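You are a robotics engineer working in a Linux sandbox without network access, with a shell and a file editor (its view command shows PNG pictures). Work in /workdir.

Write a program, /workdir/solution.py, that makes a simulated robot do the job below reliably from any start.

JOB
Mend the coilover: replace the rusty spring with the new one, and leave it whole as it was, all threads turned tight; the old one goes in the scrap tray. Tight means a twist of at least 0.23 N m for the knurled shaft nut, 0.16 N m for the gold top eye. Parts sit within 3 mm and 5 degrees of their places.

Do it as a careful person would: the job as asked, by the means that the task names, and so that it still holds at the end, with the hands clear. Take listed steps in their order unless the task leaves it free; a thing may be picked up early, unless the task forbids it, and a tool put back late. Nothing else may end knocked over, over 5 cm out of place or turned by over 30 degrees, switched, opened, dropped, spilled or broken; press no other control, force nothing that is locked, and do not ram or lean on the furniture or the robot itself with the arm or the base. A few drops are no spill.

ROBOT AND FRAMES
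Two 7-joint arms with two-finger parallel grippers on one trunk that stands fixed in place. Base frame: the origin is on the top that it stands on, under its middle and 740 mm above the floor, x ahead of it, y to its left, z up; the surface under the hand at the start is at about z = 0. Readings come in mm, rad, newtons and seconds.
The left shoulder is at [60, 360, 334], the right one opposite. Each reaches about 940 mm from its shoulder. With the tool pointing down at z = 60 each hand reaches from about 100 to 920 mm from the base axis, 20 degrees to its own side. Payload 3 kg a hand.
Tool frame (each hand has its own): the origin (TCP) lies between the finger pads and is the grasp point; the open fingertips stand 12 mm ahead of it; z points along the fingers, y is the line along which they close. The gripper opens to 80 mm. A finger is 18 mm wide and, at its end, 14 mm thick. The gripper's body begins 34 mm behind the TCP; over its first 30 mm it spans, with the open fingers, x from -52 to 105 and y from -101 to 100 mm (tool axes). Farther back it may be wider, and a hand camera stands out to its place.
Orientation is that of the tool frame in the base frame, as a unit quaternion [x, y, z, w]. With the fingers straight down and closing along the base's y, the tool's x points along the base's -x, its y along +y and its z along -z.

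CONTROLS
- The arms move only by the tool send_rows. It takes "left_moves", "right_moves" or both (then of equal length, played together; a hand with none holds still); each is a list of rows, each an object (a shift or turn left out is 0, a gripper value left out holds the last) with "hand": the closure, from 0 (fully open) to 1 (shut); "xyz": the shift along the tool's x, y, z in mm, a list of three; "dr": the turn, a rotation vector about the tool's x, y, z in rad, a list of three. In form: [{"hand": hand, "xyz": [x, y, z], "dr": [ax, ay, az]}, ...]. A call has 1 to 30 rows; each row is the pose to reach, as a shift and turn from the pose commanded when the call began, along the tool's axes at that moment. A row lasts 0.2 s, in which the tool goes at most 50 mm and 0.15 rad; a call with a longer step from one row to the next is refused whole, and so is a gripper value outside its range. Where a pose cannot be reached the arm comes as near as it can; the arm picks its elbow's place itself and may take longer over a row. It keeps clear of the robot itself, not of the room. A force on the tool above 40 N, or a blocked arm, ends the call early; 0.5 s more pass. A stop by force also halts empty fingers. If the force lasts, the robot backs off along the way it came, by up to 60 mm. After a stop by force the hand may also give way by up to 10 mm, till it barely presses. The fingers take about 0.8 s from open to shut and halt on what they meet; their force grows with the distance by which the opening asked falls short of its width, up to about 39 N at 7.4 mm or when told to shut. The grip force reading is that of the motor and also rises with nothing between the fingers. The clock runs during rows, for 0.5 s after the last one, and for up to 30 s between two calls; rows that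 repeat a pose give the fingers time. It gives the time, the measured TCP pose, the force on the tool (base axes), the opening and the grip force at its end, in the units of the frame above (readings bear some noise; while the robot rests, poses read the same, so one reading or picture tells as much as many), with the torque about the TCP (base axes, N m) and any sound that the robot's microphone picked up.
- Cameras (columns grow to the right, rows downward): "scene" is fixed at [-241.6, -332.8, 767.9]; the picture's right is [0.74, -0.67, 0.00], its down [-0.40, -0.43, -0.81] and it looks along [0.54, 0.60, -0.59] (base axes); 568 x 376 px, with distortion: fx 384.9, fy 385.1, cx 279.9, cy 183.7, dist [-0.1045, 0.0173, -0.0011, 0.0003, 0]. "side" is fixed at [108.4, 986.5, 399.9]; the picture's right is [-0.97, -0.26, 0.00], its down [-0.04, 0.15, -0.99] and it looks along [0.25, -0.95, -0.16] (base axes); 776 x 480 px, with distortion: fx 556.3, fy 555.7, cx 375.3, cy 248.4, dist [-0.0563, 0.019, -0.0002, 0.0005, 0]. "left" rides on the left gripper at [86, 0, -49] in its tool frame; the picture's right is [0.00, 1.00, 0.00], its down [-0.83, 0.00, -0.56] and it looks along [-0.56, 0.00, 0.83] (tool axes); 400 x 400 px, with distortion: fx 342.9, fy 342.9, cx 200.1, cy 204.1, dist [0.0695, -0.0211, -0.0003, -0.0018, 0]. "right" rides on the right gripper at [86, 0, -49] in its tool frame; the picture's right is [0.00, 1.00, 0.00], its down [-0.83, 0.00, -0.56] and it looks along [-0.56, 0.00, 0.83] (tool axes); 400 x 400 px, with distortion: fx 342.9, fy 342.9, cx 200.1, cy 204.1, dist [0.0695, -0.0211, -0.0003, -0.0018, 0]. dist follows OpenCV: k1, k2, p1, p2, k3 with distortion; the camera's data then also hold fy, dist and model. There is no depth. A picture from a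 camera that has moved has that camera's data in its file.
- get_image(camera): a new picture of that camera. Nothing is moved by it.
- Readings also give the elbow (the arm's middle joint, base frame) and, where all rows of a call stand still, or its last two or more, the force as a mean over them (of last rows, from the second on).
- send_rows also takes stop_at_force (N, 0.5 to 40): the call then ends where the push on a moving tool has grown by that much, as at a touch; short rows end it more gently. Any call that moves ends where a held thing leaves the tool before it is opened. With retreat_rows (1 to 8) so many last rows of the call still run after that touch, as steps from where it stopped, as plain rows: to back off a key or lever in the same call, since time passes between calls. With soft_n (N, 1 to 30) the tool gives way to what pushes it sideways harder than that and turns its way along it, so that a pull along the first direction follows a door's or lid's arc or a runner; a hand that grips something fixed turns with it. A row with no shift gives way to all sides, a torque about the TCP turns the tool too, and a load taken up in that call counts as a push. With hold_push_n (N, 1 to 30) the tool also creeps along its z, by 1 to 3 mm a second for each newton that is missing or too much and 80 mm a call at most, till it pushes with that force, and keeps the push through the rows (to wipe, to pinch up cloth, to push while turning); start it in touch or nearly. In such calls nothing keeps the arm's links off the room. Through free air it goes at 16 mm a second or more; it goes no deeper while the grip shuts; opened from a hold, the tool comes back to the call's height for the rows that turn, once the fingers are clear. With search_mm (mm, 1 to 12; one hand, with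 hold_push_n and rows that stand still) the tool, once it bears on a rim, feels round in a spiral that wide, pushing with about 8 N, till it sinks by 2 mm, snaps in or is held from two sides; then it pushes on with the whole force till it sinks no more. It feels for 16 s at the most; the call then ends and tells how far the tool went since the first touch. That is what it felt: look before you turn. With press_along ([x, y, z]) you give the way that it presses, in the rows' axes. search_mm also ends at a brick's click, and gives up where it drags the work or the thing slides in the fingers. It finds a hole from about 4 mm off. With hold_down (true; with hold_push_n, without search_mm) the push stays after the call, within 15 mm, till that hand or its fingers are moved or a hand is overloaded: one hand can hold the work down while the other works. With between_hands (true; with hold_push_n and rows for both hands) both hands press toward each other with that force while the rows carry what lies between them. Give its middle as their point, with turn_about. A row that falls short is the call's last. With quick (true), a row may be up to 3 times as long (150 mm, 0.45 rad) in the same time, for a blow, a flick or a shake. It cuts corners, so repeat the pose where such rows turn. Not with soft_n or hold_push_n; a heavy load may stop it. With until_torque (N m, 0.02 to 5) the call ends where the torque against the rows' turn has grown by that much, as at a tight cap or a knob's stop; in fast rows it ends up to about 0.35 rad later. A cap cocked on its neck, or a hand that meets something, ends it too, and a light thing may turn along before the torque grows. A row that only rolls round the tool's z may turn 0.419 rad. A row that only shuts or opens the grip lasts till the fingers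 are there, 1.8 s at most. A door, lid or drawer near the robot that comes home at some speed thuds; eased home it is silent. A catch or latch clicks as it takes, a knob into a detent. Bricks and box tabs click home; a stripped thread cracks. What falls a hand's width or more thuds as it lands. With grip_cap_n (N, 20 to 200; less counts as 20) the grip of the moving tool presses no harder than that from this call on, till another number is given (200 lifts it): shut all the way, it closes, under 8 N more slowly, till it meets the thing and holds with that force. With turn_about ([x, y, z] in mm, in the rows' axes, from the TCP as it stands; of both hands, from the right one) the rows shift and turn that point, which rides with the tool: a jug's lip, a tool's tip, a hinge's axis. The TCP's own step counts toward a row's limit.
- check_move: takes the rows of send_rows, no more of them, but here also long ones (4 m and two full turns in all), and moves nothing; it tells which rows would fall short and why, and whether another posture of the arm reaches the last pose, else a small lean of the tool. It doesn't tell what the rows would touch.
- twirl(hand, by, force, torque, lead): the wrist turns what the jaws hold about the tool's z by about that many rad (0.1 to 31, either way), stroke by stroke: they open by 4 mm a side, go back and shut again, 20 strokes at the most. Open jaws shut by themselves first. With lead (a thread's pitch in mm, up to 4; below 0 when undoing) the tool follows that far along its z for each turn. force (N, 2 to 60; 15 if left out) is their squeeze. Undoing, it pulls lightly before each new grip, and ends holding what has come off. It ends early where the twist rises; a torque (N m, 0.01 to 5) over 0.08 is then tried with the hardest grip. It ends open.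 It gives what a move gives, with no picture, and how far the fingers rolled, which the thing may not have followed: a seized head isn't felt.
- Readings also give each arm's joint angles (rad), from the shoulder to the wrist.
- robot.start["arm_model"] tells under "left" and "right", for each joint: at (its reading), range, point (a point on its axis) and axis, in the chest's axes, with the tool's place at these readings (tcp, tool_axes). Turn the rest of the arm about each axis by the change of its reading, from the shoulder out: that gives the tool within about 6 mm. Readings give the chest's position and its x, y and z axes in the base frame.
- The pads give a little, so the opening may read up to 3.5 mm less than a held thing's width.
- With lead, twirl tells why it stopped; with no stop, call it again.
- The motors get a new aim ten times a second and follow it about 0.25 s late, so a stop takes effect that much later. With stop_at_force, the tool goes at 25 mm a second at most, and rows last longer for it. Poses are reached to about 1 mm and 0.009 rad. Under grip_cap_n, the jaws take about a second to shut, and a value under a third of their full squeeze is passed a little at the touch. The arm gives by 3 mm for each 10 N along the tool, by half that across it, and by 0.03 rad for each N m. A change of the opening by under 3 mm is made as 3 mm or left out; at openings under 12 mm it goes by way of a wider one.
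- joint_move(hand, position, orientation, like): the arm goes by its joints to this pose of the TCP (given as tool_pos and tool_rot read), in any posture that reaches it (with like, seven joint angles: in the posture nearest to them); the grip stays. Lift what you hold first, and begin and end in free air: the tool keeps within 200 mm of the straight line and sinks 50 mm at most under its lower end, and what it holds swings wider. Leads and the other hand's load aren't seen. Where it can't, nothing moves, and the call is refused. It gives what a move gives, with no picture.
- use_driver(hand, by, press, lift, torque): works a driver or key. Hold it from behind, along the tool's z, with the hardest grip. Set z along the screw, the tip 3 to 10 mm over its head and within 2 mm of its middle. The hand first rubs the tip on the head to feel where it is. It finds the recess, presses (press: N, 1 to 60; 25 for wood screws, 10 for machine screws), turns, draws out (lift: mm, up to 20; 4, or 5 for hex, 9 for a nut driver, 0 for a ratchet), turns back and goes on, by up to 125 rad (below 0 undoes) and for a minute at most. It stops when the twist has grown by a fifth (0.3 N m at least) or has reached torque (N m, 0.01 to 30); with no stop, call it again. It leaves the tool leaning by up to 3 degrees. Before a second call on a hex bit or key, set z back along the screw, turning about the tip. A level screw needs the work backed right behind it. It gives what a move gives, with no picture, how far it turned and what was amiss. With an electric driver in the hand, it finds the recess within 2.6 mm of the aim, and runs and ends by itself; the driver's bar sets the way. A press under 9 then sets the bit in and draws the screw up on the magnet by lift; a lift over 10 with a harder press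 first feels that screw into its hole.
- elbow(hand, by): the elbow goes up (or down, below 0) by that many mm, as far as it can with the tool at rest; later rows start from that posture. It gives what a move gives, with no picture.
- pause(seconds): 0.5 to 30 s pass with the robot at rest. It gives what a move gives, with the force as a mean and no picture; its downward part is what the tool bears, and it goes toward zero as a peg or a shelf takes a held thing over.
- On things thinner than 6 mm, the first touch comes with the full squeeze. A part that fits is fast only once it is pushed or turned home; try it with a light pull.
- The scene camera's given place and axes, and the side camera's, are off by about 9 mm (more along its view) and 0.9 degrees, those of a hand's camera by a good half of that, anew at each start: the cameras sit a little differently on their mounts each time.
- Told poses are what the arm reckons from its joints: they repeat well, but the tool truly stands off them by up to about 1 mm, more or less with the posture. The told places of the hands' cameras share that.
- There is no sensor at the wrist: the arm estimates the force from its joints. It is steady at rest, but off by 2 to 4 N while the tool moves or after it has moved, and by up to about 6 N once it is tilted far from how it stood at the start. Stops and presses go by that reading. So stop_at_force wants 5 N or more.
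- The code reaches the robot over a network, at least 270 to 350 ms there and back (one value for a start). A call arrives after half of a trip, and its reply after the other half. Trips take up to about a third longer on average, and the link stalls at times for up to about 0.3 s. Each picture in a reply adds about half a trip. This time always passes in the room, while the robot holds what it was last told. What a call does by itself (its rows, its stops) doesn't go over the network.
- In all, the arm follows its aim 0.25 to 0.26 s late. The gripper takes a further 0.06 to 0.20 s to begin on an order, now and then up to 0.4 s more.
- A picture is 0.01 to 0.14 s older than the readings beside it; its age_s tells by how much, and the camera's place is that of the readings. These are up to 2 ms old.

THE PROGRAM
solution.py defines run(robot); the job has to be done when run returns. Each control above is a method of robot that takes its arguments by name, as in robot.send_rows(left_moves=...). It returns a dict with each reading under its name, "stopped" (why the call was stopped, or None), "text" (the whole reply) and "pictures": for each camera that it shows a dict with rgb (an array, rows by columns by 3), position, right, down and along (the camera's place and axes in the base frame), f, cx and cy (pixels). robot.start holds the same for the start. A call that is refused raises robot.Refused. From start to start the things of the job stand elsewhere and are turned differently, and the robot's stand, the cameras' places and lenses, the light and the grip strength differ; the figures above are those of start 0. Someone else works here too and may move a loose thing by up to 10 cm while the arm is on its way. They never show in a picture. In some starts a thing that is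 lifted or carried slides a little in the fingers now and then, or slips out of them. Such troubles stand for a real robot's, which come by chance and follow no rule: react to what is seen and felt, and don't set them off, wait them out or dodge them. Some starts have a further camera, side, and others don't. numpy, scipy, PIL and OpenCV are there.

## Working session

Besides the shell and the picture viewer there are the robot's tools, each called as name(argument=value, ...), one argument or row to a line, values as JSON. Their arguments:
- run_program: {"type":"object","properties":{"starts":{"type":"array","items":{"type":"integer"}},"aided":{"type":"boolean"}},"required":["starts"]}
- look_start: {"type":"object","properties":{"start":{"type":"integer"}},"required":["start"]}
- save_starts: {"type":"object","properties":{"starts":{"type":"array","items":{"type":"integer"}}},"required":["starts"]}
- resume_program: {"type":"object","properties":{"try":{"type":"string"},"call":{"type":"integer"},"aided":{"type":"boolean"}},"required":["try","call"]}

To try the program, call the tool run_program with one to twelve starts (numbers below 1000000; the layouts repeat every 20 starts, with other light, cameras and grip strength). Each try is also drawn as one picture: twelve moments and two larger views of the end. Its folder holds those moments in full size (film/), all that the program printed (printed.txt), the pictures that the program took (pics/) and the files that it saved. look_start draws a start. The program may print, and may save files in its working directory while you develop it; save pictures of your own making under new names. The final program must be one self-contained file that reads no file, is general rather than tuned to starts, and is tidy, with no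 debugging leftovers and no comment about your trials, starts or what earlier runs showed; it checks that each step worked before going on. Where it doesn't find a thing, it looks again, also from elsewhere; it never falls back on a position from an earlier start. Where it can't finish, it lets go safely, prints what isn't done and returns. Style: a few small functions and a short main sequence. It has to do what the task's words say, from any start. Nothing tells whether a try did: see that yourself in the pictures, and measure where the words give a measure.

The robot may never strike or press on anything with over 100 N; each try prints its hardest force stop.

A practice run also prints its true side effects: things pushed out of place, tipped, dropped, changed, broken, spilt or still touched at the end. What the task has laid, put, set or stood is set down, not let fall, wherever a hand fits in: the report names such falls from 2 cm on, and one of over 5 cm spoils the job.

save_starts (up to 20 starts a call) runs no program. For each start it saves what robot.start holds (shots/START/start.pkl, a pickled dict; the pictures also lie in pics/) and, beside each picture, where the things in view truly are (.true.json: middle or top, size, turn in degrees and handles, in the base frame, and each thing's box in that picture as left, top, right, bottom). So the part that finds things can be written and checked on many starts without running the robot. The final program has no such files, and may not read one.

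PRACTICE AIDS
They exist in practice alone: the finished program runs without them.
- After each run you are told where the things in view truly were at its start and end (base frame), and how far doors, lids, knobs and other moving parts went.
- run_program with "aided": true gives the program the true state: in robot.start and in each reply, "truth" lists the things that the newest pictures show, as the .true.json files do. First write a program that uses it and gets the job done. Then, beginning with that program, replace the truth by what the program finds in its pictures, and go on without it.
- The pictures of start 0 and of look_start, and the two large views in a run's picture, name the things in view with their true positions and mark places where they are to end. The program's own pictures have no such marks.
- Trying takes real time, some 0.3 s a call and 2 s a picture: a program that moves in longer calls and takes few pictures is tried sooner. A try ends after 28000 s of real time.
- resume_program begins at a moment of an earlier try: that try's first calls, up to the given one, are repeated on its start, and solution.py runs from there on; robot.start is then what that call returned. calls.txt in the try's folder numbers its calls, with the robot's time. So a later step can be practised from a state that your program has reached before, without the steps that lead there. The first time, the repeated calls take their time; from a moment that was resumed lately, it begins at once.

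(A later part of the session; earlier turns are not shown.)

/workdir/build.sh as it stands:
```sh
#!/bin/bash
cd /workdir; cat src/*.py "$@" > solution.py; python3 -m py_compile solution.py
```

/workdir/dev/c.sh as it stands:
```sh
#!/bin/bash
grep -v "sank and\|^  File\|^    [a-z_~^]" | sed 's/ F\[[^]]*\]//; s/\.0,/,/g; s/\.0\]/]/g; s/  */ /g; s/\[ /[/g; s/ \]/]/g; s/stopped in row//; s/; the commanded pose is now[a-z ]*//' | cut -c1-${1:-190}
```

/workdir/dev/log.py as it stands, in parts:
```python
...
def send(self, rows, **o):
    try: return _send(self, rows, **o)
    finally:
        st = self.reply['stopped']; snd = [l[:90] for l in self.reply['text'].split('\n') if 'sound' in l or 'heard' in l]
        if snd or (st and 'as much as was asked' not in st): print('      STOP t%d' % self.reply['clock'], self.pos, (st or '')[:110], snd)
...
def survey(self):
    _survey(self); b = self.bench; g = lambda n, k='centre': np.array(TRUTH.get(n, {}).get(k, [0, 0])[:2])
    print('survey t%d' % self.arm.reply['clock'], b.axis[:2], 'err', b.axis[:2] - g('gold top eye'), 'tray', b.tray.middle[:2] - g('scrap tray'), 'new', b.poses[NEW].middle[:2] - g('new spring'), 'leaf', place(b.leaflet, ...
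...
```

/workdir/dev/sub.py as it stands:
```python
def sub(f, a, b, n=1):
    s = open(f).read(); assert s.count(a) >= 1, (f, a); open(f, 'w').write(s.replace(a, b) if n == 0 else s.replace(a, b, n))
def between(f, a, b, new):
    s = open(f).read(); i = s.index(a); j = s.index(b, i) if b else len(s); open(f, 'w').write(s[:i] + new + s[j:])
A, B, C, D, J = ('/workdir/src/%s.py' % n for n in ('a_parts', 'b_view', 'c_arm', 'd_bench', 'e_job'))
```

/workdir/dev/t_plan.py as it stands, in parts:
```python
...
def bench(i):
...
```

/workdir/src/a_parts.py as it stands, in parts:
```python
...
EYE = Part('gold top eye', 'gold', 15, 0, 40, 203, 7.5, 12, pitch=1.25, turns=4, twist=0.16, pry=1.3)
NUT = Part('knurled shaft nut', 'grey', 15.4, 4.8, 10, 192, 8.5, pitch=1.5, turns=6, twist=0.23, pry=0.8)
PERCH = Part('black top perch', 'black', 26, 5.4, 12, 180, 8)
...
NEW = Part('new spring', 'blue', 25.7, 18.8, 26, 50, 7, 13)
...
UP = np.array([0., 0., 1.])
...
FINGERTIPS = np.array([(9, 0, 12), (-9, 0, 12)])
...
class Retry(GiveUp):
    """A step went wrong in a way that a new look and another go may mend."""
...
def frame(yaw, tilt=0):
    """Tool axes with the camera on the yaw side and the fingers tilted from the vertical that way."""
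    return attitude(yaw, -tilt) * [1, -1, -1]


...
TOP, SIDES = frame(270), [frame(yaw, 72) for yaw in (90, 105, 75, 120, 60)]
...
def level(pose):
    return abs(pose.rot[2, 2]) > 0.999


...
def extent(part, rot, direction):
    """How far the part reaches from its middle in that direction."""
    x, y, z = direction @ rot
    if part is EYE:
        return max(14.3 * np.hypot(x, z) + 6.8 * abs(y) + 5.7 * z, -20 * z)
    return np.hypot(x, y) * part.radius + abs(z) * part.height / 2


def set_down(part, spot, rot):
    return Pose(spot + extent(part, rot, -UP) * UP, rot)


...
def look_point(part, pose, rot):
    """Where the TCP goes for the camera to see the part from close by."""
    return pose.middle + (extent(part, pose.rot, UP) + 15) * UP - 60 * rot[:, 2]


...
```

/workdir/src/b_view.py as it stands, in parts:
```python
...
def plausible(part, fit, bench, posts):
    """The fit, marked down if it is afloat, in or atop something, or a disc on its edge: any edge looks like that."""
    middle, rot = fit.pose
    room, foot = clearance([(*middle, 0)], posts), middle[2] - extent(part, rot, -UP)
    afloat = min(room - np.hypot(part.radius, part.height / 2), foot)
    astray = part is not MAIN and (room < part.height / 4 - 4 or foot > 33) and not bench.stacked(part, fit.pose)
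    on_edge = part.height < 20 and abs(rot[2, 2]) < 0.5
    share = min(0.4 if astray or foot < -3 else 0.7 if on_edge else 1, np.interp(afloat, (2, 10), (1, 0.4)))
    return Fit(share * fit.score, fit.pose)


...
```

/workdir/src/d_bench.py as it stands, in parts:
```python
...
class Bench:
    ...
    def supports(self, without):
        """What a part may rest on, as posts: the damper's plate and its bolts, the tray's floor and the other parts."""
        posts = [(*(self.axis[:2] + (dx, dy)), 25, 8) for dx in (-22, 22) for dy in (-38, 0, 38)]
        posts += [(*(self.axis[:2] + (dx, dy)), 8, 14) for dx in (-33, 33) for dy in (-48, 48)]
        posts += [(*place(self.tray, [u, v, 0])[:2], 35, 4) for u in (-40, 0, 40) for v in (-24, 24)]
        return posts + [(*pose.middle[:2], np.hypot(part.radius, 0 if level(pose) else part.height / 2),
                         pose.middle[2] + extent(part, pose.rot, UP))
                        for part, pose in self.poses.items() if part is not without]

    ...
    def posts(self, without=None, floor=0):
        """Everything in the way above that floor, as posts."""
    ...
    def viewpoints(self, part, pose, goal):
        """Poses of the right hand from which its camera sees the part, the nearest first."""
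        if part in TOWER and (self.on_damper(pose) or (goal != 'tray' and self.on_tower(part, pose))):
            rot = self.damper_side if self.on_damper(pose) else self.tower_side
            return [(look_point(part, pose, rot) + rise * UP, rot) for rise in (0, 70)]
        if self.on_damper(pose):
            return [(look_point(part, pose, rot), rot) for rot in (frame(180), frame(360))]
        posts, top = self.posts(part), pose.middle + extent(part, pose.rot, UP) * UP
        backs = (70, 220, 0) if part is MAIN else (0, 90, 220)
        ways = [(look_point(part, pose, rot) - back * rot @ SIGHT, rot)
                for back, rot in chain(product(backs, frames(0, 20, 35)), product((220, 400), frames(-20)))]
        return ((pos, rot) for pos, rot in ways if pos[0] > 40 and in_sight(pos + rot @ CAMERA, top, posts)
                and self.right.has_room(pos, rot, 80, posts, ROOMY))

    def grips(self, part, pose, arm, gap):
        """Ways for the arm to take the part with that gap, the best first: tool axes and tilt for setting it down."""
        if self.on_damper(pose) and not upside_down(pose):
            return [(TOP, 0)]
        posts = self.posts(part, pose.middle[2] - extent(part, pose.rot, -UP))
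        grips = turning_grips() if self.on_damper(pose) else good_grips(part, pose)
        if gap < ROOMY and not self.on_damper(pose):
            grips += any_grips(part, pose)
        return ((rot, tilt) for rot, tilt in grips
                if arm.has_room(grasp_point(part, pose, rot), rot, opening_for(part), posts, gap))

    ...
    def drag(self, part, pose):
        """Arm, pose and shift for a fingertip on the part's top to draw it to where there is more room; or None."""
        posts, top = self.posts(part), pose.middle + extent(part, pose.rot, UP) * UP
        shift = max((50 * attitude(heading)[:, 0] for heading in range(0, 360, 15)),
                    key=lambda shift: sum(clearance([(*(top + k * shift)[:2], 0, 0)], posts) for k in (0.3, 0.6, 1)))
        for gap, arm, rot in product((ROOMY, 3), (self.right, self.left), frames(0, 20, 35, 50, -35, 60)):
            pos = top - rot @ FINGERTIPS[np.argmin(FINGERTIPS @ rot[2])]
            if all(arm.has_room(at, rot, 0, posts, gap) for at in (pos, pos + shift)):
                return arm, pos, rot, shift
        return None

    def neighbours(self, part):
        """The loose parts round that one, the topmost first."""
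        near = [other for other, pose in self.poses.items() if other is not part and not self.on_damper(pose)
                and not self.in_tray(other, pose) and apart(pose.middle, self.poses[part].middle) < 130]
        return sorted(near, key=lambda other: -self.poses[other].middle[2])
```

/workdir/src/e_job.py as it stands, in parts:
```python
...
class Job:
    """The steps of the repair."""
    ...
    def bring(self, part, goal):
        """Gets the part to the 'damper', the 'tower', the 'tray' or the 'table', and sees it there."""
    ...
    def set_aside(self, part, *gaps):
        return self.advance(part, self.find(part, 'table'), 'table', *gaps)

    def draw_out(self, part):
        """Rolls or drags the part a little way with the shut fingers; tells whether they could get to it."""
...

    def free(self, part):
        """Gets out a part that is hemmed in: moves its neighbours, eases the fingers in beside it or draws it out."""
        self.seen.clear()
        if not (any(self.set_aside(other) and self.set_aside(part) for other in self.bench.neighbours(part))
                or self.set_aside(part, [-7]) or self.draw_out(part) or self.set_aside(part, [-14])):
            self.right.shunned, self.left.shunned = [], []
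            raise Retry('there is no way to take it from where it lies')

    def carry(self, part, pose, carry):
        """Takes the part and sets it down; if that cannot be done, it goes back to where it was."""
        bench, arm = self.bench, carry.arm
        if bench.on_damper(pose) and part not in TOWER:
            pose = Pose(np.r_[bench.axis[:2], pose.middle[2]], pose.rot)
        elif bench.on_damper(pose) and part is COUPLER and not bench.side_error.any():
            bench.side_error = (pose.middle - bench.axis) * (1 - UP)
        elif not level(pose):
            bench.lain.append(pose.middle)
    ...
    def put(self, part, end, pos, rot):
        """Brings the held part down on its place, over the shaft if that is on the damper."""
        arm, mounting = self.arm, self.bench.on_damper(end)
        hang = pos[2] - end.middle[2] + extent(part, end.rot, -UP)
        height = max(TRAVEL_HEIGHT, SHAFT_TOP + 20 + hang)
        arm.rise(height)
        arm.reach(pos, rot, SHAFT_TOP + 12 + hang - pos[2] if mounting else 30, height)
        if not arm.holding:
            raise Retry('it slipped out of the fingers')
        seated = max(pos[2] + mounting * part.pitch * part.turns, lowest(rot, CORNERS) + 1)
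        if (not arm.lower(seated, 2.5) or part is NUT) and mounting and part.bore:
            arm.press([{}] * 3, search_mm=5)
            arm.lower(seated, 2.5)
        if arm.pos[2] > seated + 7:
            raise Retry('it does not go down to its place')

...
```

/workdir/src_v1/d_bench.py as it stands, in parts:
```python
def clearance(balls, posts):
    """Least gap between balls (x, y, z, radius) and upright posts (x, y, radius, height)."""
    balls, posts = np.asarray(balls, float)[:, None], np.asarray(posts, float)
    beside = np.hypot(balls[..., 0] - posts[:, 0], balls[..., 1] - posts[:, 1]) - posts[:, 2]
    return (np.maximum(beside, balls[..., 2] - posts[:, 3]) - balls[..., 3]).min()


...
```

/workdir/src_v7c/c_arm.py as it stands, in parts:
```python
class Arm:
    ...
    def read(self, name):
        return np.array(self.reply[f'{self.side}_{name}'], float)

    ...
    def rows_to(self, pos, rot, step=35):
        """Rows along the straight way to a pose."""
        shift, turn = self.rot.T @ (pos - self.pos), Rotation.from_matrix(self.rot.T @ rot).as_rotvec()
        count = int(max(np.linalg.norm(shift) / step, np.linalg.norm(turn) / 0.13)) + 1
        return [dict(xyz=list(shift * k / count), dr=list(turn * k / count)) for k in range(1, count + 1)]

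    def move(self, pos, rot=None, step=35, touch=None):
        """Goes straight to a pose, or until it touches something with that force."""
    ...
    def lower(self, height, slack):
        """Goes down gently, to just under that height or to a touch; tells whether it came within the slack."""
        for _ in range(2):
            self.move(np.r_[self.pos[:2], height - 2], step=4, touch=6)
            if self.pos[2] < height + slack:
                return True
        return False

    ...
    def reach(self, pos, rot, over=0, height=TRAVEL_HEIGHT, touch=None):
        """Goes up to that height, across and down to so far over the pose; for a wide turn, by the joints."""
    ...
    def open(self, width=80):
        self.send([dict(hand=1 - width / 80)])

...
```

```bash
cd /workdir && cp -r src src_v7d && python3 - <<'EOF'
exec(open('dev/sub.py').read())
between(J, "    def free(self, part):", "    def carry(self", '''    def free(self, part):
        """Gets out a part that is hemmed in: moves its neighbours, eases the fingers in beside it or draws it out."""
        self.seen.clear()
        self.setbacks += 1
        if not (any(self.set_aside(other) and self.set_aside(part) for other in self.bench.neighbours(part))
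                or (self.setbacks % 3 and self.set_aside(part, [-7])) or self.draw_out(part)):
            self.right.shunned, self.left.shunned = [], []
            raise Retry('there is no way to take it from where it lies')

''')
sub(D, "pos = top - rot @ FINGERTIPS[np.argmin(FINGERTIPS @ rot[2])]", "pos = top - 0.2 * shift - rot @ FINGERTIPS[np.argmin(FINGERTIPS @ rot[2])]")
EOF
tac runs/051_start343/log.txt | sed '/INJECT/q' | tac | grep -v "^look" | dev/c.sh 130 | grep -n "\-14\]" -A3 | head -12
cat > dev/perch.py <<'EOF'

def _run(robot):
    job = Job(robot); job.survey()
    for part in (NEW, EYE, NUT): job.bring(part, 'table')
    arm, b = job.right, job.bench; r = np.random.default_rng(int(abs(arm.camera_error[0]) * 1e6))
    arm.open(62); arm.reach(b.axis + 194 * UP, TOP, 70); arm.lower(196, 0.5)
    out = open('perch.txt', 'w', buffering=1); n = 0
    while arm.reply['clock'] < 5200:
        v = 'ABCD'[n % 4]; n += 1
        rot = frame(270 + r.normal() * 0.3, 4 if v == 'D' else 0); pos = b.axis + (190 if v == 'B' else 194) * UP + r.normal(size=3) * [0.3, 0.3, 0.1]
        arm.send(arm.rows_to(pos, rot), grip_cap_n=20 if v == 'C' else 200)
        stop = arm.send([dict(hand=1)]); w = arm.width; why = arm.reply['stopped']
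        if not stop:
            stop = arm.send([dict(xyz=[0, 0, -2])]); why = arm.reply['stopped']
        tru = [(t['centre'], t['yaw']) for t in arm.reply.get('truth', []) if t['name'] == PERCH.name]
        print(v, 't%d' % arm.reply['clock'], w, arm.width, float(arm.read('gripper_force')), 'STOP ' + why[:90] if stop else '', tru, file=out)
        arm.open(62)
        if stop: arm.open(74); arm.move(b.axis + 215 * UP, TOP); arm.move(b.axis + 195 * UP, TOP, step=4, touch=6); arm.open(62)
    print('cycles', n)
EOF
./build.sh dev/log.py dev/perch.py
```

```text
(no output)
```

```bash
cd /workdir && tac runs/051_start343/log.txt | sed '/INJECT/q' | tac | grep -v "^look\|^yellow\|None$" | dev/c.sh 140 | sed -n 20,52p
```

```text
 JOINT r clear False [505. 34.1 360.] 30/0 from 153/-2 
 drag main ('r270/0', array([471.1, 23.7, 67.4]), array([25. , 43.3, 0.]))
 STOP t1623 [476. 30.1 67.6]  8 (right hand): the force on the tool passed its limit at 40 N (the readings are from after the []
 drawn True t1626 r270/0 [475.6 30.6 137.6] w79.9 [([475, 17, 30], -23, 90)]
 drag main ('r270/0', array([473.1, 26.5, 67.4]), array([25. , 43.3, 0.]))
 drawn True t1713 r270/0 [498.1 69.7 134.6] w79.9 [([499, 58, 30], -23, 90)]
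 drag main ('r45/35', array([498.3, 58.4, 73.9]), array([25. , 43.3, 0.]))
 drawn True t1834 r45/35 [522.9 101.3 136.8] w79.9 [([524, 99, 30], -23, 90)]
 plan main tower () r247/-15 > [380 -160 0] 120/75
 pick RAISED something is in the way of the fingers t1916 r247/-15 [513. 80.4 40.7] w72.9 [([523, 100, 30], -23, 90)] dev 2 4
 STOP t1933 [489. 87.5 186.1] ['heard: thud, thud']
 plan main tower () r25/-15 > [380 -160 0] 120/75
 pick RAISED something is in the way of the fingers t1993 r25/-15 [547.4 27.3 40.] w73.9 [([521, 14, 30], 114, 90)] dev 2 7
 plan main tower () r205/20 > [380 -160 0] 270/-61
 pick RAISED something is in the way of the fingers t2048 r205/20 [546.3 28.2 40.2] w73.9 [([521, 15, 30], 115, 90)] dev 8 28
 plan main tower () r25/20 > [360 -140 0] 270/20
 pick RAISED something is in the way of the fingers t2107 r25/20 [545.4 28.3 42.6] w73.9 [([521, 15, 30], 115, 90)] dev 3 4
 plan main tower () l26/-15 > [380 -160 0] 0/75
 JOINT l clear False [546.7 28.7 360.] 26/-15 from 207/-2 
 pick RAISED something is in the way of the fingers t2173 l26/-15 [547. 28.4 40.3] w73.9 [([521, 15, 30], 115, 90)] dev 0 3
 plan main tower () l206/20 > [380 -180 0] 105/-61
 JOINT l clear False [546.6 29.1 360.] 206/20 from 207/-2 
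 pick RAISED something is in the way of the fingers t2245 l206/20 [547.8 28.7 40.5] w73.9 [([521, 16, 30], 115, 90)] dev 0 2
 JOINT r clear False [517.8 19.2 360.] 300/20 from 153/-2 
 plan main tower () l25/20 > [360 -140 0] 285/20
 JOINT l clear False [546.5 29. 360.] 25/20 from 207/-2 
 pick RAISED something is in the way of the fingers t2318 l25/20 [545.6 29.6 42.6] w73.9 [([521, 16, 30], 115, 90)] dev 1 2
 JOINT r clear False [547.1 -11.4 360.] 315/0 from 153/-2 
 plan seat table () r300/0 > [380 100 0] 0/0
 pick t2424 r300/0 [558.8 -99.6 18.1] w52.8 [([559, -100, 6], -60, 0)] dev 2 4
 put t2434 r0/0 [380.3 101. 18.2] w52.8 [([381, 101, 6], 0, 0)] dev 11 25
 plan main table ([-7],) r26/50 > [340 -140 0] 75/50
 pick RAISED something is in the way of the fingers t2513 r26/50 [546.8 27.1 65.1] w72.9 [([521, 15, 30], 116, 90)] dev 3 9
```

```bash
cd /workdir && python3 - <<'EOF'
exec(open('dev/sub.py').read())
sub(D, "        posts, top = self.posts(part), pose.middle + extent(part, pose.rot, UP) * UP\n        shift", "        posts, top = self.posts(part, foot_of(part, pose)), top_of(part, pose)\n        shift")
sub(D, "posts, top = self.posts(part), pose.middle + extent(part, pose.rot, UP) * UP\n        backs", "posts, top = self.posts(part), top_of(part, pose)\n        backs")
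sub(D, "posts = self.posts(part, pose.middle[2] - extent(part, pose.rot, -UP))", "posts = self.posts(part, foot_of(part, pose))")
sub(D, """        return posts + [(*pose.middle[:2], np.hypot(part.radius, 0 if level(pose) else part.height / 2),
                         pose.middle[2] + extent(part, pose.rot, UP))
                        for part""", """        return posts + [(*pose.middle[:2], np.hypot(part.radius, 0 if level(pose) else part.height / 2),
                         top_of(part, pose)[2]) for part""")
sub(A, "def set_down(", '''def top_of(part, pose):
    return pose.middle + extent(part, pose.rot, UP) * UP


def foot_of(part, pose):
    return pose.middle[2] - extent(part, pose.rot, -UP)


def set_down(''')
sub(A, "return pose.middle + (extent(part, pose.rot, UP) + 15) * UP - 60 * rot[:, 2]", "return top_of(part, pose) + 15 * UP - 60 * rot[:, 2]")
sub(B, "clearance([(*middle, 0)], posts), middle[2] - extent(part, rot, -UP)", "clearance([(*middle, 0)], posts), foot_of(part, fit.pose)")
sub(J, "hang = pos[2] - end.middle[2] + extent(part, end.rot, -UP)", "hang = pos[2] - foot_of(part, end)")
EOF
awk 'length>120' src/*.py; sed -n '/def supports/,/def surface/p' src/d_bench.py; ./build.sh dev/log.py dev/perch.py
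```

```text
    def supports(self, without):
        """What a part may rest on, as posts: the damper's plate and its bolts, the tray's floor and the other parts."""
        posts = [(*(self.axis[:2] + (dx, dy)), 25, 8) for dx in (-22, 22) for dy in (-38, 0, 38)]
        posts += [(*(self.axis[:2] + (dx, dy)), 8, 14) for dx in (-33, 33) for dy in (-48, 48)]
        posts += [(*place(self.tray, [u, v, 0])[:2], 35, 4) for u in (-40, 0, 40) for v in (-24, 24)]
        return posts + [(*pose.middle[:2], np.hypot(part.radius, 0 if level(pose) else part.height / 2),
                         top_of(part, pose)[2]) for part, pose in self.poses.items() if part is not without]

    def surface(self, part, grid):
```

run_program(
  starts=[380,381,383,384,386,387,389,391,392,394,396,399],
  aided=true,
)

```text
start 380: the program ran to its end; ended at 5205 s after 3966 calls; force stops 0; side effects: none; picture: runs/052_start380/film.png
truly, at the start (base frame, mm): new spring middle [198.0, 177.0, 13.0], turned 117.0 degrees; red spring coupler middle [318.0, 170.0, 80.0], turned -90.0 degrees; yellow main spring middle [318.0, 170.0, 124.0], turned -90.0 degrees; white spring seat middle [318.0, 170.0, 166.0], turned -90.0 degrees; bronze thrust washer middle [318.0, 170.0, 176.0], turned -90.0 degrees; black top perch middle [318.0, 170.0, 186.0], turned -90.0 degrees; knurled shaft nut middle [318.0, 170.0, 197.0], turned -90.0 degrees; gold top eye middle [318.0, 170.0, 223.0], turned -90.0 degrees; rusty spring middle [318.0, 170.0, 63.0], turned -90.0 degrees; scrap top [322.0, -39.0, 4.0], turned -92.0 degrees
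truly, at the end (base frame, mm): new spring middle [198.0, 177.0, 13.0], turned 117.0 degrees; red spring coupler middle [318.0, 170.0, 80.0], turned -90.0 degrees; yellow main spring middle [317.0, 170.0, 124.0], turned -90.0 degrees; white spring seat middle [318.0, 170.0, 166.0], turned -94.0 degrees; bronze thrust washer middle [318.0, 170.0, 176.0], turned -61.0 degrees; black top perch middle [318.0, 170.0, 186.0], turned -74.0 degrees; knurled shaft nut middle [200.0, -42.0, 5.0], turned -135.0 degrees; gold top eye middle [419.0, -220.0, 20.0], turned -90.0 degrees; rusty spring middle [318.0, 170.0, 63.0], turned -90.0 degrees; scrap top [322.0, -39.0, 4.0], turned -92.0 degrees; scrap tray middle [322.0, -39.0, 14.0], turned -92.0 degrees; leaflet middle [598.0, 228.0, 133.0], turned -93.0 degrees
cpu 38 slips 0 BAD 0 FAIL 0 cycles 929

start 381: the program ran to its end; ended at 5201 s after 3815 calls; force stops 0; side effects: none; picture: runs/052_start381/film.png
truly, at the start (base frame, mm): new spring middle [133.0, 41.0, 13.0], turned -10.0 degrees; red spring coupler middle [268.0, 70.0, 80.0], turned -90.0 degrees; yellow main spring middle [268.0, 70.0, 124.0], turned -90.0 degrees; white spring seat middle [268.0, 70.0, 166.0], turned -90.0 degrees; black top perch middle [268.0, 70.0, 186.0], turned -90.0 degrees; knurled shaft nut middle [268.0, 70.0, 197.0], turned -90.0 degrees; gold top eye middle [268.0, 70.0, 223.0], turned -90.0 degrees; rusty spring middle [268.0, 70.0, 63.0], turned -90.0 degrees; scrap top [289.0, -202.0, 4.0], turned -112.0 degrees; leaflet middle [510.0, 125.0, 133.0], turned -80.0 degrees
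truly, at the end (base frame, mm): new spring middle [133.0, 41.0, 13.0], turned -10.0 degrees; red spring coupler middle [268.0, 70.0, 80.0], turned -90.0 degrees; yellow main spring middle [268.0, 70.0, 124.0], turned -90.0 degrees; white spring seat middle [268.0, 70.0, 166.0], turned -90.0 degrees; black top perch middle [268.0, 70.0, 186.0], turned -75.0 degrees; knurled shaft nut middle [401.0, -259.0, 5.0], turned -45.0 degrees; gold top eye middle [379.0, -80.0, 20.0], turned -150.0 degrees; rusty spring middle [268.0, 70.0, 63.0], turned -90.0 degrees; scrap top [289.0, -202.0, 4.0], turned -112.0 degrees; leaflet middle [510.0, 125.0, 133.0], turned -80.0 degrees; scrap tray middle [289.0, -202.0, 14.0], turned -112.0 degrees
cpu 29 slips 0 BAD 1 FAIL 0 cycles 892

start 383: the program ran to its end; ended at 5200 s after 4013 calls; force stops 0; side effects: none; picture: runs/052_start383/film.png
truly, at the start (base frame, mm): new spring middle [220.0, 307.0, 13.0], turned 61.0 degrees; red spring coupler middle [268.0, 170.0, 80.0], turned -90.0 degrees; yellow main spring middle [268.0, 170.0, 124.0], turned -90.0 degrees; white spring seat middle [268.0, 170.0, 166.0], turned -90.0 degrees; bronze thrust washer middle [268.0, 170.0, 176.0], turned -90.0 degrees; black top perch middle [268.0, 170.0, 186.0], turned -90.0 degrees; knurled shaft nut middle [268.0, 170.0, 197.0], turned -90.0 degrees; gold top eye middle [268.0, 170.0, 223.0], turned -90.0 degrees; rusty spring middle [268.0, 170.0, 63.0], turned -90.0 degrees; scrap top [457.0, -21.0, 4.0], turned -118.0 degrees; scrap tray middle [457.0, -21.0, 14.0], turned -118.0 degrees
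truly, at the end (base frame, mm): new spring middle [220.0, 307.0, 13.0], turned 61.0 degrees; red spring coupler middle [268.0, 170.0, 80.0], turned -90.0 degrees; yellow main spring middle [268.0, 170.0, 124.0], turned -90.0 degrees; white spring seat middle [268.0, 170.0, 166.0], turned -90.0 degrees; bronze thrust washer middle [268.0, 170.0, 176.0], turned -90.0 degrees; black top perch middle [268.0, 170.0, 186.0], turned -75.0 degrees; knurled shaft nut middle [180.0, -40.0, 5.0], turned -120.0 degrees; gold top eye middle [261.0, 21.0, 20.0], turned -120.0 degrees; rusty spring middle [268.0, 170.0, 63.0], turned -90.0 degrees; scrap top [457.0, -21.0, 4.0], turned -118.0 degrees; scrap tray middle [457.0, -21.0, 14.0], turned -118.0 degrees; leaflet middle [546.0, 388.0, 133.0], turned -95.0 degrees
cpu 26 slips 0 BAD 0 FAIL 0 cycles 941

start 384: the program ran to its end; ended at 5202 s after 4024 calls; force stops 0; side effects: none; picture: runs/052_start384/film.png
truly, at the start (base frame, mm): new spring middle [360.0, 290.0, 13.0], turned -143.0 degrees; red spring coupler middle [368.0, 70.0, 80.0], turned -90.0 degrees; yellow main spring middle [368.0, 70.0, 124.0], turned -90.0 degrees; white spring seat middle [368.0, 70.0, 166.0], turned -90.0 degrees; bronze thrust washer middle [368.0, 70.0, 176.0], turned -90.0 degrees; black top perch middle [368.0, 70.0, 186.0], turned -90.0 degrees; knurled shaft nut middle [368.0, 70.0, 197.0], turned -90.0 degrees; gold top eye middle [368.0, 70.0, 223.0], turned -90.0 degrees; rusty spring middle [368.0, 70.0, 63.0], turned -90.0 degrees; leaflet middle [575.0, 350.0, 133.0], turned -103.0 degrees
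truly, at the end (base frame, mm): new spring middle [360.0, 290.0, 13.0], turned -143.0 degrees; red spring coupler middle [368.0, 70.0, 80.0], turned -90.0 degrees; yellow main spring middle [367.0, 70.0, 124.0], turned -90.0 degrees; white spring seat middle [368.0, 70.0, 166.0], turned -94.0 degrees; bronze thrust washer middle [368.0, 70.0, 176.0], turned -95.0 degrees; black top perch middle [368.0, 70.0, 186.0], turned -75.0 degrees; knurled shaft nut middle [280.0, -18.0, 5.0], turned -165.0 degrees; gold top eye middle [281.0, 180.0, 20.0], turned -90.0 degrees; rusty spring middle [368.0, 70.0, 63.0], turned -90.0 degrees; leaflet middle [575.0, 350.0, 133.0], turned -103.0 degrees; scrap tray middle [469.0, -258.0, 14.0], turned -65.0 degrees
cpu 20 slips 0 BAD 0 FAIL 0 cycles 944

start 386: the program ran to its end; ended at 5205 s after 3885 calls; force stops 0; side effects: none; picture: runs/052_start386/film.png
truly, at the start (base frame, mm): new spring middle [293.0, 332.0, 13.0], turned -109.0 degrees; red spring coupler middle [318.0, 170.0, 80.0], turned -90.0 degrees; yellow main spring middle [318.0, 170.0, 124.0], turned -90.0 degrees; white spring seat middle [318.0, 170.0, 166.0], turned -90.0 degrees; bronze thrust washer middle [318.0, 170.0, 176.0], turned -90.0 degrees; black top perch middle [318.0, 170.0, 186.0], turned -90.0 degrees; knurled shaft nut middle [318.0, 170.0, 197.0], turned -90.0 degrees; gold top eye middle [318.0, 170.0, 223.0], turned -90.0 degrees; rusty spring middle [318.0, 170.0, 63.0], turned -90.0 degrees; scrap top [271.0, -97.0, 4.0], turned -82.0 degrees; leaflet middle [570.0, 284.0, 133.0], turned -95.0 degrees
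truly, at the end (base frame, mm): new spring middle [293.0, 332.0, 13.0], turned -109.0 degrees; red spring coupler middle [318.0, 170.0, 80.0], turned -90.0 degrees; yellow main spring middle [318.0, 171.0, 124.0], turned -91.0 degrees; white spring seat middle [318.0, 170.0, 166.0], turned -90.0 degrees; bronze thrust washer middle [318.0, 170.0, 176.0], turned -90.0 degrees; black top perch middle [318.0, 170.0, 186.0], turned -105.0 degrees; knurled shaft nut middle [460.0, -40.0, 5.0], turned -60.0 degrees; gold top eye middle [381.0, 22.0, 20.0], turned -29.0 degrees; rusty spring middle [318.0, 170.0, 63.0], turned -90.0 degrees; scrap top [271.0, -97.0, 4.0], turned -82.0 degrees; leaflet middle [570.0, 284.0, 133.0], turned -95.0 degrees; scrap tray middle [271.0, -97.0, 14.0], turned -82.0 degrees
cpu 22 slips 0 BAD 0 FAIL 0 cycles 909

start 387: the program ran to its end; ended at 5202 s after 3887 calls; force stops 1, the hardest at 40 N; side effects: none; picture: runs/052_start387/film.png
truly, at the start (base frame, mm): new spring middle [320.0, 423.0, 13.0], turned 24.0 degrees; red spring coupler middle [368.0, 220.0, 80.0], turned -90.0 degrees; yellow main spring middle [368.0, 220.0, 124.0], turned -90.0 degrees; white spring seat middle [368.0, 220.0, 166.0], turned -90.0 degrees; bronze thrust washer middle [368.0, 220.0, 176.0], turned -90.0 degrees; black top perch middle [368.0, 220.0, 186.0], turned -90.0 degrees; knurled shaft nut middle [368.0, 220.0, 197.0], turned -90.0 degrees; gold top eye middle [368.0, 220.0, 223.0], turned -90.0 degrees; rusty spring middle [368.0, 220.0, 63.0], turned -90.0 degrees; scrap top [429.0, -76.0, 4.0], turned -118.0 degrees
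truly, at the end (base frame, mm): new spring middle [320.0, 423.0, 13.0], turned 24.0 degrees; red spring coupler middle [368.0, 220.0, 80.0], turned -90.0 degrees; yellow main spring middle [368.0, 220.0, 124.0], turned -90.0 degrees; white spring seat middle [368.0, 220.0, 166.0], turned -87.0 degrees; bronze thrust washer middle [368.0, 220.0, 176.0], turned -57.0 degrees; black top perch middle [369.0, 220.0, 186.0], turned -75.0 degrees; knurled shaft nut middle [261.0, 119.0, 5.0], turned 180.0 degrees; gold top eye middle [361.0, 60.0, 20.0], turned -90.0 degrees; rusty spring middle [368.0, 220.0, 63.0], turned -90.0 degrees; scrap top [429.0, -76.0, 4.0], turned -118.0 degrees; leaflet middle [574.0, 277.0, 133.0], turned -76.0 degrees; scrap tray middle [429.0, -76.0, 14.0], turned -118.0 degrees
cpu 23 slips 0 BAD 1 FAIL 1 cycles 908

start 389: the program ran to its end; ended at 5204 s after 3900 calls; force stops 0; side effects: none; picture: runs/052_start389/film.png
truly, at the start (base frame, mm): new spring middle [228.0, 49.0, 13.0], turned -161.0 degrees; red spring coupler middle [318.0, 70.0, 80.0], turned -90.0 degrees; yellow main spring middle [318.0, 70.0, 124.0], turned -90.0 degrees; white spring seat middle [318.0, 70.0, 166.0], turned -90.0 degrees; bronze thrust washer middle [318.0, 70.0, 176.0], turned -90.0 degrees; black top perch middle [318.0, 70.0, 186.0], turned -90.0 degrees; knurled shaft nut middle [318.0, 70.0, 197.0], turned -90.0 degrees; gold top eye middle [318.0, 70.0, 223.0], turned -90.0 degrees; rusty spring middle [318.0, 70.0, 63.0], turned -90.0 degrees; scrap top [349.0, -222.0, 4.0], turned -51.0 degrees
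truly, at the end (base frame, mm): new spring middle [228.0, 49.0, 13.0], turned -161.0 degrees; red spring coupler middle [318.0, 70.0, 80.0], turned -90.0 degrees; yellow main spring middle [318.0, 69.0, 124.0], turned -89.0 degrees; white spring seat middle [318.0, 70.0, 166.0], turned -89.0 degrees; bronze thrust washer middle [318.0, 70.0, 176.0], turned -82.0 degrees; black top perch middle [318.0, 70.0, 186.0], turned -75.0 degrees; knurled shaft nut middle [220.0, -40.0, 5.0], turned -135.0 degrees; gold top eye middle [221.0, 140.0, 20.0], turned -75.0 degrees; rusty spring middle [318.0, 69.0, 63.0], turned -89.0 degrees; scrap top [349.0, -222.0, 4.0], turned -51.0 degrees; scrap tray middle [349.0, -222.0, 14.0], turned -51.0 degrees; leaflet middle [544.0, 363.0, 133.0], turned -83.0 degrees
cpu 24 slips 0 BAD 0 FAIL 0 cycles 913

start 391: the program ran to its end; ended at 5200 s after 3929 calls; force stops 2, the hardest at 104 N; side effects: none; picture: runs/052_start391/film.png
truly, at the start (base frame, mm): new spring middle [282.0, 338.0, 13.0], turned -160.0 degrees; red spring coupler middle [368.0, 120.0, 80.0], turned -90.0 degrees; yellow main spring middle [368.0, 120.0, 124.0], turned -90.0 degrees; white spring seat middle [368.0, 120.0, 166.0], turned -90.0 degrees; bronze thrust washer middle [368.0, 120.0, 176.0], turned -90.0 degrees; black top perch middle [368.0, 120.0, 186.0], turned -90.0 degrees; knurled shaft nut middle [368.0, 120.0, 197.0], turned -90.0 degrees; gold top eye middle [368.0, 120.0, 223.0], turned -90.0 degrees; rusty spring middle [368.0, 120.0, 63.0], turned -90.0 degrees; scrap top [363.0, -121.0, 4.0], turned -114.0 degrees
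truly, at the end (base frame, mm): new spring middle [282.0, 338.0, 13.0], turned -160.0 degrees; red spring coupler middle [368.0, 120.0, 80.0], turned -90.0 degrees; yellow main spring middle [368.0, 119.0, 124.0], turned -90.0 degrees; white spring seat middle [368.0, 120.0, 166.0], turned -91.0 degrees; bronze thrust washer middle [368.0, 120.0, 176.0], turned -112.0 degrees; black top perch middle [368.0, 120.0, 186.0], turned -106.0 degrees; knurled shaft nut middle [280.0, 0.0, 5.0], turned -164.0 degrees; gold top eye middle [281.0, 221.0, 20.0], turned -89.0 degrees; rusty spring middle [368.0, 119.0, 63.0], turned -91.0 degrees; scrap top [363.0, -121.0, 4.0], turned -114.0 degrees; leaflet middle [554.0, 213.0, 133.0], turned -81.0 degrees; scrap tray middle [363.0, -121.0, 14.0], turned -114.0 degrees
cpu 22 slips 0 BAD 1 FAIL 1 cycles 919

start 392: the program ran to its end; ended at 5201 s after 3758 calls; force stops 1, the hardest at 128 N; side effects: none; picture: runs/052_start392/film.png
truly, at the start (base frame, mm): new spring middle [246.0, 149.0, 13.0], turned 56.0 degrees; red spring coupler middle [318.0, 20.0, 80.0], turned -90.0 degrees; yellow main spring middle [318.0, 20.0, 124.0], turned -90.0 degrees; white spring seat middle [318.0, 20.0, 166.0], turned -90.0 degrees; bronze thrust washer middle [318.0, 20.0, 176.0], turned -90.0 degrees; black top perch middle [318.0, 20.0, 186.0], turned -90.0 degrees; knurled shaft nut middle [318.0, 20.0, 197.0], turned -90.0 degrees; gold top eye middle [318.0, 20.0, 223.0], turned -90.0 degrees; rusty spring middle [318.0, 20.0, 63.0], turned -90.0 degrees; scrap top [283.0, -164.0, 4.0], turned -90.0 degrees; leaflet middle [546.0, 268.0, 133.0], turned -92.0 degrees
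truly, at the end (base frame, mm): new spring middle [246.0, 149.0, 13.0], turned 56.0 degrees; red spring coupler middle [318.0, 20.0, 80.0], turned -100.0 degrees; yellow main spring middle [319.0, 21.0, 124.0], turned -99.0 degrees; white spring seat middle [318.0, 20.0, 166.0], turned -114.0 degrees; bronze thrust washer middle [318.0, 20.0, 176.0], turned -114.0 degrees; black top perch middle [318.0, 20.0, 186.0], turned -75.0 degrees; knurled shaft nut middle [181.0, -40.0, 5.0], turned -45.0 degrees; gold top eye middle [299.0, 241.0, 20.0], turned -90.0 degrees; rusty spring middle [318.0, 20.0, 63.0], turned -90.0 degrees; scrap top [283.0, -164.0, 4.0], turned -90.0 degrees; scrap tray middle [283.0, -164.0, 14.0], turned -90.0 degrees; leaflet middle [546.0, 268.0, 133.0], turned -92.0 degrees
cpu 26 slips 0 BAD 0 FAIL 0 cycles 877

start 394: the program ran to its end; ended at 5205 s after 3969 calls; force stops 1, the hardest at 49 N; side effects: none; picture: runs/052_start394/film.png
truly, at the start (base frame, mm): new spring middle [195.0, 153.0, 13.0], turned 146.0 degrees; red spring coupler middle [268.0, 20.0, 80.0], turned -90.0 degrees; yellow main spring middle [268.0, 20.0, 124.0], turned -90.0 degrees; white spring seat middle [268.0, 20.0, 166.0], turned -90.0 degrees; bronze thrust washer middle [268.0, 20.0, 176.0], turned -90.0 degrees; black top perch middle [268.0, 20.0, 186.0], turned -90.0 degrees; knurled shaft nut middle [268.0, 20.0, 197.0], turned -90.0 degrees; gold top eye middle [268.0, 20.0, 223.0], turned -90.0 degrees; rusty spring middle [268.0, 20.0, 63.0], turned -90.0 degrees; scrap top [443.0, -282.0, 4.0], turned -106.0 degrees; leaflet middle [492.0, 84.0, 133.0], turned -78.0 degrees
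truly, at the end (base frame, mm): new spring middle [195.0, 153.0, 13.0], turned 146.0 degrees; red spring coupler middle [268.0, 20.0, 80.0], turned -90.0 degrees; yellow main spring middle [268.0, 21.0, 124.0], turned -91.0 degrees; white spring seat middle [268.0, 20.0, 166.0], turned -89.0 degrees; bronze thrust washer middle [269.0, 20.0, 176.0], turned -67.0 degrees; black top perch middle [268.0, 20.0, 186.0], turned -75.0 degrees; knurled shaft nut middle [320.0, -140.0, 5.0], turned -89.0 degrees; gold top eye middle [374.0, -35.0, 20.0], turned -162.0 degrees; rusty spring middle [268.0, 20.0, 63.0], turned -90.0 degrees; scrap top [443.0, -282.0, 4.0], turned -106.0 degrees; leaflet middle [492.0, 84.0, 133.0], turned -78.0 degrees; scrap tray middle [443.0, -282.0, 14.0], turned -106.0 degrees
cpu 29 slips 0 BAD 0 FAIL 0 cycles 927

start 396: the program ran to its end; ended at 5202 s after 3763 calls; force stops 0; side effects: none; picture: runs/052_start396/film.png
truly, at the start (base frame, mm): new spring middle [69.0, 170.0, 13.0], turned 131.0 degrees; red spring coupler middle [218.0, 70.0, 80.0], turned -90.0 degrees; yellow main spring middle [218.0, 70.0, 124.0], turned -90.0 degrees; white spring seat middle [218.0, 70.0, 166.0], turned -90.0 degrees; bronze thrust washer middle [218.0, 70.0, 176.0], turned -90.0 degrees; black top perch middle [218.0, 70.0, 186.0], turned -90.0 degrees; knurled shaft nut middle [218.0, 70.0, 197.0], turned -90.0 degrees; gold top eye middle [218.0, 70.0, 223.0], turned -90.0 degrees; rusty spring middle [218.0, 70.0, 63.0], turned -90.0 degrees; scrap top [261.0, -142.0, 4.0], turned -67.0 degrees; leaflet middle [504.0, 257.0, 133.0], turned -96.0 degrees
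truly, at the end (base frame, mm): new spring middle [69.0, 170.0, 13.0], turned 131.0 degrees; red spring coupler middle [218.0, 70.0, 80.0], turned -90.0 degrees; yellow main spring middle [217.0, 70.0, 124.0], turned -90.0 degrees; white spring seat middle [218.0, 70.0, 166.0], turned -91.0 degrees; bronze thrust washer middle [218.0, 70.0, 176.0], turned -86.0 degrees; black top perch middle [218.0, 70.0, 186.0], turned -106.0 degrees; knurled shaft nut middle [460.0, -119.0, 5.0], turned -90.0 degrees; gold top eye middle [400.0, -199.0, 20.0], turned -60.0 degrees; rusty spring middle [218.0, 70.0, 63.0], turned -91.0 degrees; scrap top [261.0, -142.0, 4.0], turned -67.0 degrees; scrap tray middle [261.0, -142.0, 14.0], turned -67.0 degrees; leaflet middle [504.0, 257.0, 133.0], turned -96.0 degrees
cpu 27 slips 0 BAD 1 FAIL 0 cycles 879

start 399: the program ran to its end; ended at 5205 s after 3784 calls; force stops 0; side effects: none; picture: runs/052_start399/film.png
truly, at the start (base frame, mm): new spring middle [260.0, 193.0, 13.0], turned -89.0 degrees; red spring coupler middle [268.0, 70.0, 80.0], turned -90.0 degrees; yellow main spring middle [268.0, 70.0, 124.0], turned -90.0 degrees; white spring seat middle [268.0, 70.0, 166.0], turned -90.0 degrees; bronze thrust washer middle [268.0, 70.0, 176.0], turned -90.0 degrees; black top perch middle [268.0, 70.0, 186.0], turned -90.0 degrees; knurled shaft nut middle [268.0, 70.0, 197.0], turned -90.0 degrees; gold top eye middle [268.0, 70.0, 223.0], turned -90.0 degrees; rusty spring middle [268.0, 70.0, 63.0], turned -90.0 degrees; scrap top [213.0, -181.0, 4.0], turned -69.0 degrees; leaflet middle [527.0, 361.0, 133.0], turned -102.0 degrees
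truly, at the end (base frame, mm): new spring middle [260.0, 193.0, 13.0], turned -89.0 degrees; red spring coupler middle [268.0, 70.0, 80.0], turned -90.0 degrees; yellow main spring middle [267.0, 71.0, 124.0], turned -91.0 degrees; white spring seat middle [268.0, 70.0, 166.0], turned -86.0 degrees; bronze thrust washer middle [268.0, 70.0, 176.0], turned -88.0 degrees; black top perch middle [268.0, 70.0, 186.0], turned -74.0 degrees; knurled shaft nut middle [341.0, -78.0, 5.0], turned -75.0 degrees; gold top eye middle [199.0, 258.0, 20.0], turned -30.0 degrees; rusty spring middle [267.0, 70.0, 63.0], turned -90.0 degrees; scrap top [213.0, -181.0, 4.0], turned -69.0 degrees; scrap tray middle [213.0, -181.0, 14.0], turned -69.0 degrees; leaflet middle [527.0, 361.0, 133.0], turned -102.0 degrees
cpu 22 slips 0 BAD 0 FAIL 0 cycles 884
```

```bash
cd /workdir; grep -n STOP runs/052_*/perch.txt | cut -c1-200; cat runs/052_*/perch.txt | python3 -c "
import sys,numpy as np,collections
D=collections.defaultdict(list)
for l in sys.stdin:
    p=l.split(); D[p[0]].append([float(x) for x in p[2:5]])
for k,v in D.items():
    v=np.array(v); print(k,len(v),np.percentile(v[:,0],[0,1,50,99,100]),np.percentile(v[:,1],[0,1,50,99,100]),np.median(v[:,2]))
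"; grep -h "limit at" runs/052_start387/log.txt runs/052_start394/log.txt runs/052_start391/log.txt | cut -c1-150; head -12 runs/052_start392/perch.txt
```

```text
runs/052_start387/perch.txt:11:C t522 51.4 51.4 18.6 STOP stopped in row 1 (right hand): the force on the tool passed its limit at 40 N (the reading [([368.0, 220.0, 192.0], -86.0)]
runs/052_start391/perch.txt:134:B t1147 49.9 49.9 39.3 STOP stopped in row 1 (right hand): the force on the tool passed its limit at 40 N (the reading [([368.0, 119.0, 189.0], -104.0)]
runs/052_start391/perch.txt:229:A t1640 50.4 50.4 38.0 STOP stopped in row 1 (right hand): the force on the tool passed its limit at 104 N (the readin [([368.0, 120.0, 186.0], -113.0)]
runs/052_start392/perch.txt:365:A t2439 49.3 49.3 44.0 STOP stopped in row 1 (right hand): the force on the tool passed its limit at 128 N (the readin [([318.0, 20.0, 189.0], -75.0)]
runs/052_start394/perch.txt:79:C t879 51.1 49.9 18.1 STOP stopped in row 1 (right hand): the force on the tool passed its limit at 49 N (the reading [([268.0, 20.0, 187.0], -75.0)]
A 2735 [49.2 49.3 49.6 51.  51.2] [49.2 49.3 49.6 51.  51.2] 39.4
B 2730 [49.5 49.6 49.7 51.1 51.2] [49.6 49.6 49.7 51.1 51.2] 39.4
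C 2730 [49.6 49.7 50.  51.5 52.1] [49.6 49.7 50.  51.5 52.1] 18.7
D 2727 [49.3 49.4 49.7 51.  51.2] [49.3 49.4 49.7 51.  51.2] 39.4
      STOP t522 [368.  220.3 193.2] stopped in row 1 (right hand): the force on the tool passed its limit at 40 N (the readings are from after the []
      STOP t879 [268.   19.7 193.7] stopped in row 1 (right hand): the force on the tool passed its limit at 49 N (the readings are from after the []
      STOP t1147 [367.7 121.4 190.2] stopped in row 1 (right hand): the force on the tool passed its limit at 40 N (the readings are from after the []
      STOP t1640 [368.2 120.6 196.4] stopped in row 1 (right hand): the force on the tool passed its limit at 104 N (the readings are from after th []
A t475 51.2 51.2 43.7  [([318.0, 20.0, 188.0], -90.0)]
B t481 51.2 51.2 43.7  [([318.0, 20.0, 187.0], -90.0)]
C t486 51.5 51.5 16.9  [([317.0, 20.0, 188.0], -90.0)]
D t491 50.9 50.9 43.5  [([318.0, 20.0, 187.0], -90.0)]
A t497 51.2 51.2 43.9  [([318.0, 20.0, 188.0], -90.0)]
B t502 51.2 51.2 43.4  [([318.0, 20.0, 188.0], -90.0)]
C t507 51.5 51.5 16.9  [([318.0, 20.0, 188.0], -90.0)]
D t513 50.9 50.9 43.9  [([318.0, 20.0, 188.0], -90.0)]
A t518 50.9 50.9 44.1  [([318.0, 20.0, 188.0], -90.0)]
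B t524 51.2 51.2 43.6  [([318.0, 20.0, 188.0], -90.0)]
C t529 51.2 51.2 20.9  [([317.0, 20.0, 188.0], -90.0)]
D t534 51.2 51.2 44.1  [([317.0, 20.0, 188.0], -90.0)]
```

```bash
cd /workdir; python3 - <<'EOF'
import re,glob,numpy as np
tot=np.zeros(4,int)
for f in sorted(glob.glob('runs/052_*/perch.txt')):
    L=open(f).read().strip().split('\n'); yaw=[]
    for l in L:
        m=re.search(r'\], (-?\d+)\.0\)\]',l); yaw.append(int(m.group(1)) if m else 999)
    yaw=np.array(yaw); off=abs((yaw+90+15)%30-15)
    h=np.histogram(off[yaw!=999],[0,2,8,13,16])[0]; tot+=h
    print(f[14:17],h,[(k,L[k][0],yaw[k-3:k+2].tolist(),[l.split()[2] for l in L[k-4:k+2]]) for k in range(len(L)) if 'STOP' in L[k]])
print(tot)
EOF
grep -h "^   pick" runs/04[34]_*/log.txt | awk '{print $3, $0}' | grep -o "w[0-9.]*" | sort | uniq -c | awk '$1>2' | tr '\n' ' ' | tr -s ' '
```

```text
380 [  9  68  28 824] []
381 [ 16  59  21 796] []
383 [  7  10  22 902] []
384 [  3  15   0 926] []
386 [  2  40  18 849] []
387 [  6  70  24 808] [(10, 'C', [-88, -88, -87, -86, -86], ['51.4', '51.0', '51.1', '51.1', '51.4', '51.1'])]
389 [ 11  42   5 855] []
391 [  8  18  30 863] [(133, 'B', [-105, -105, -105, -104, -104], ['49.7', '50.0', '49.7', '49.5', '49.9', '50.0']), (228, 'A', [-102, -103, -103, -113, -112], ['49.6', '50.0', '50.3', '49.7', '50.4', '50.7'])]
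392 [ 61  85  18 713] [(364, 'A', [-75, -75, -75, -75, -75], ['49.6', '49.6', '49.9', '49.6', '49.3', '49.6'])]
394 [ 63  15   0 849] [(78, 'C', [-87, -87, -87, -75, -75], ['51.4', '50.7', '50.7', '50.9', '51.1', '49.4'])]
396 [  4  25  11 839] []
399 [ 13  18  14 839] []
[  203   465   191 10063]
 5 w0.0 12 w13.6 26 w13.7 14 w13.8 4 w13.9 12 w28.9 20 w29.0 10 w29.1 4 w30.0 3 w30.2 5 w40.0 3 w40.9 14 w41.0 15 w41.1 4 w41.2 4 w41.4 4 w48.8 11 w48.9 11 w49.0 8 w49.4 13 w49.5 4 w49.6 3 w50.0 4 w50.6 7 w50.7 11 w50.8 7 w50.9 20 w51.0 16 w51.1 7 w51.2 9 w51.3 4 w51.4 4 w51.5 4 w51.7 5 w51.9 7 w52.0 16 w52.1 13 w52.2 6 w52.3 6 w52.4 3 w52.6 5 w52.7 24 w52.8 5 w53.0 9 w54.7 4 w54.8 15 w54.9 8 w55.0 4 w55.1 8 w73.0 
```

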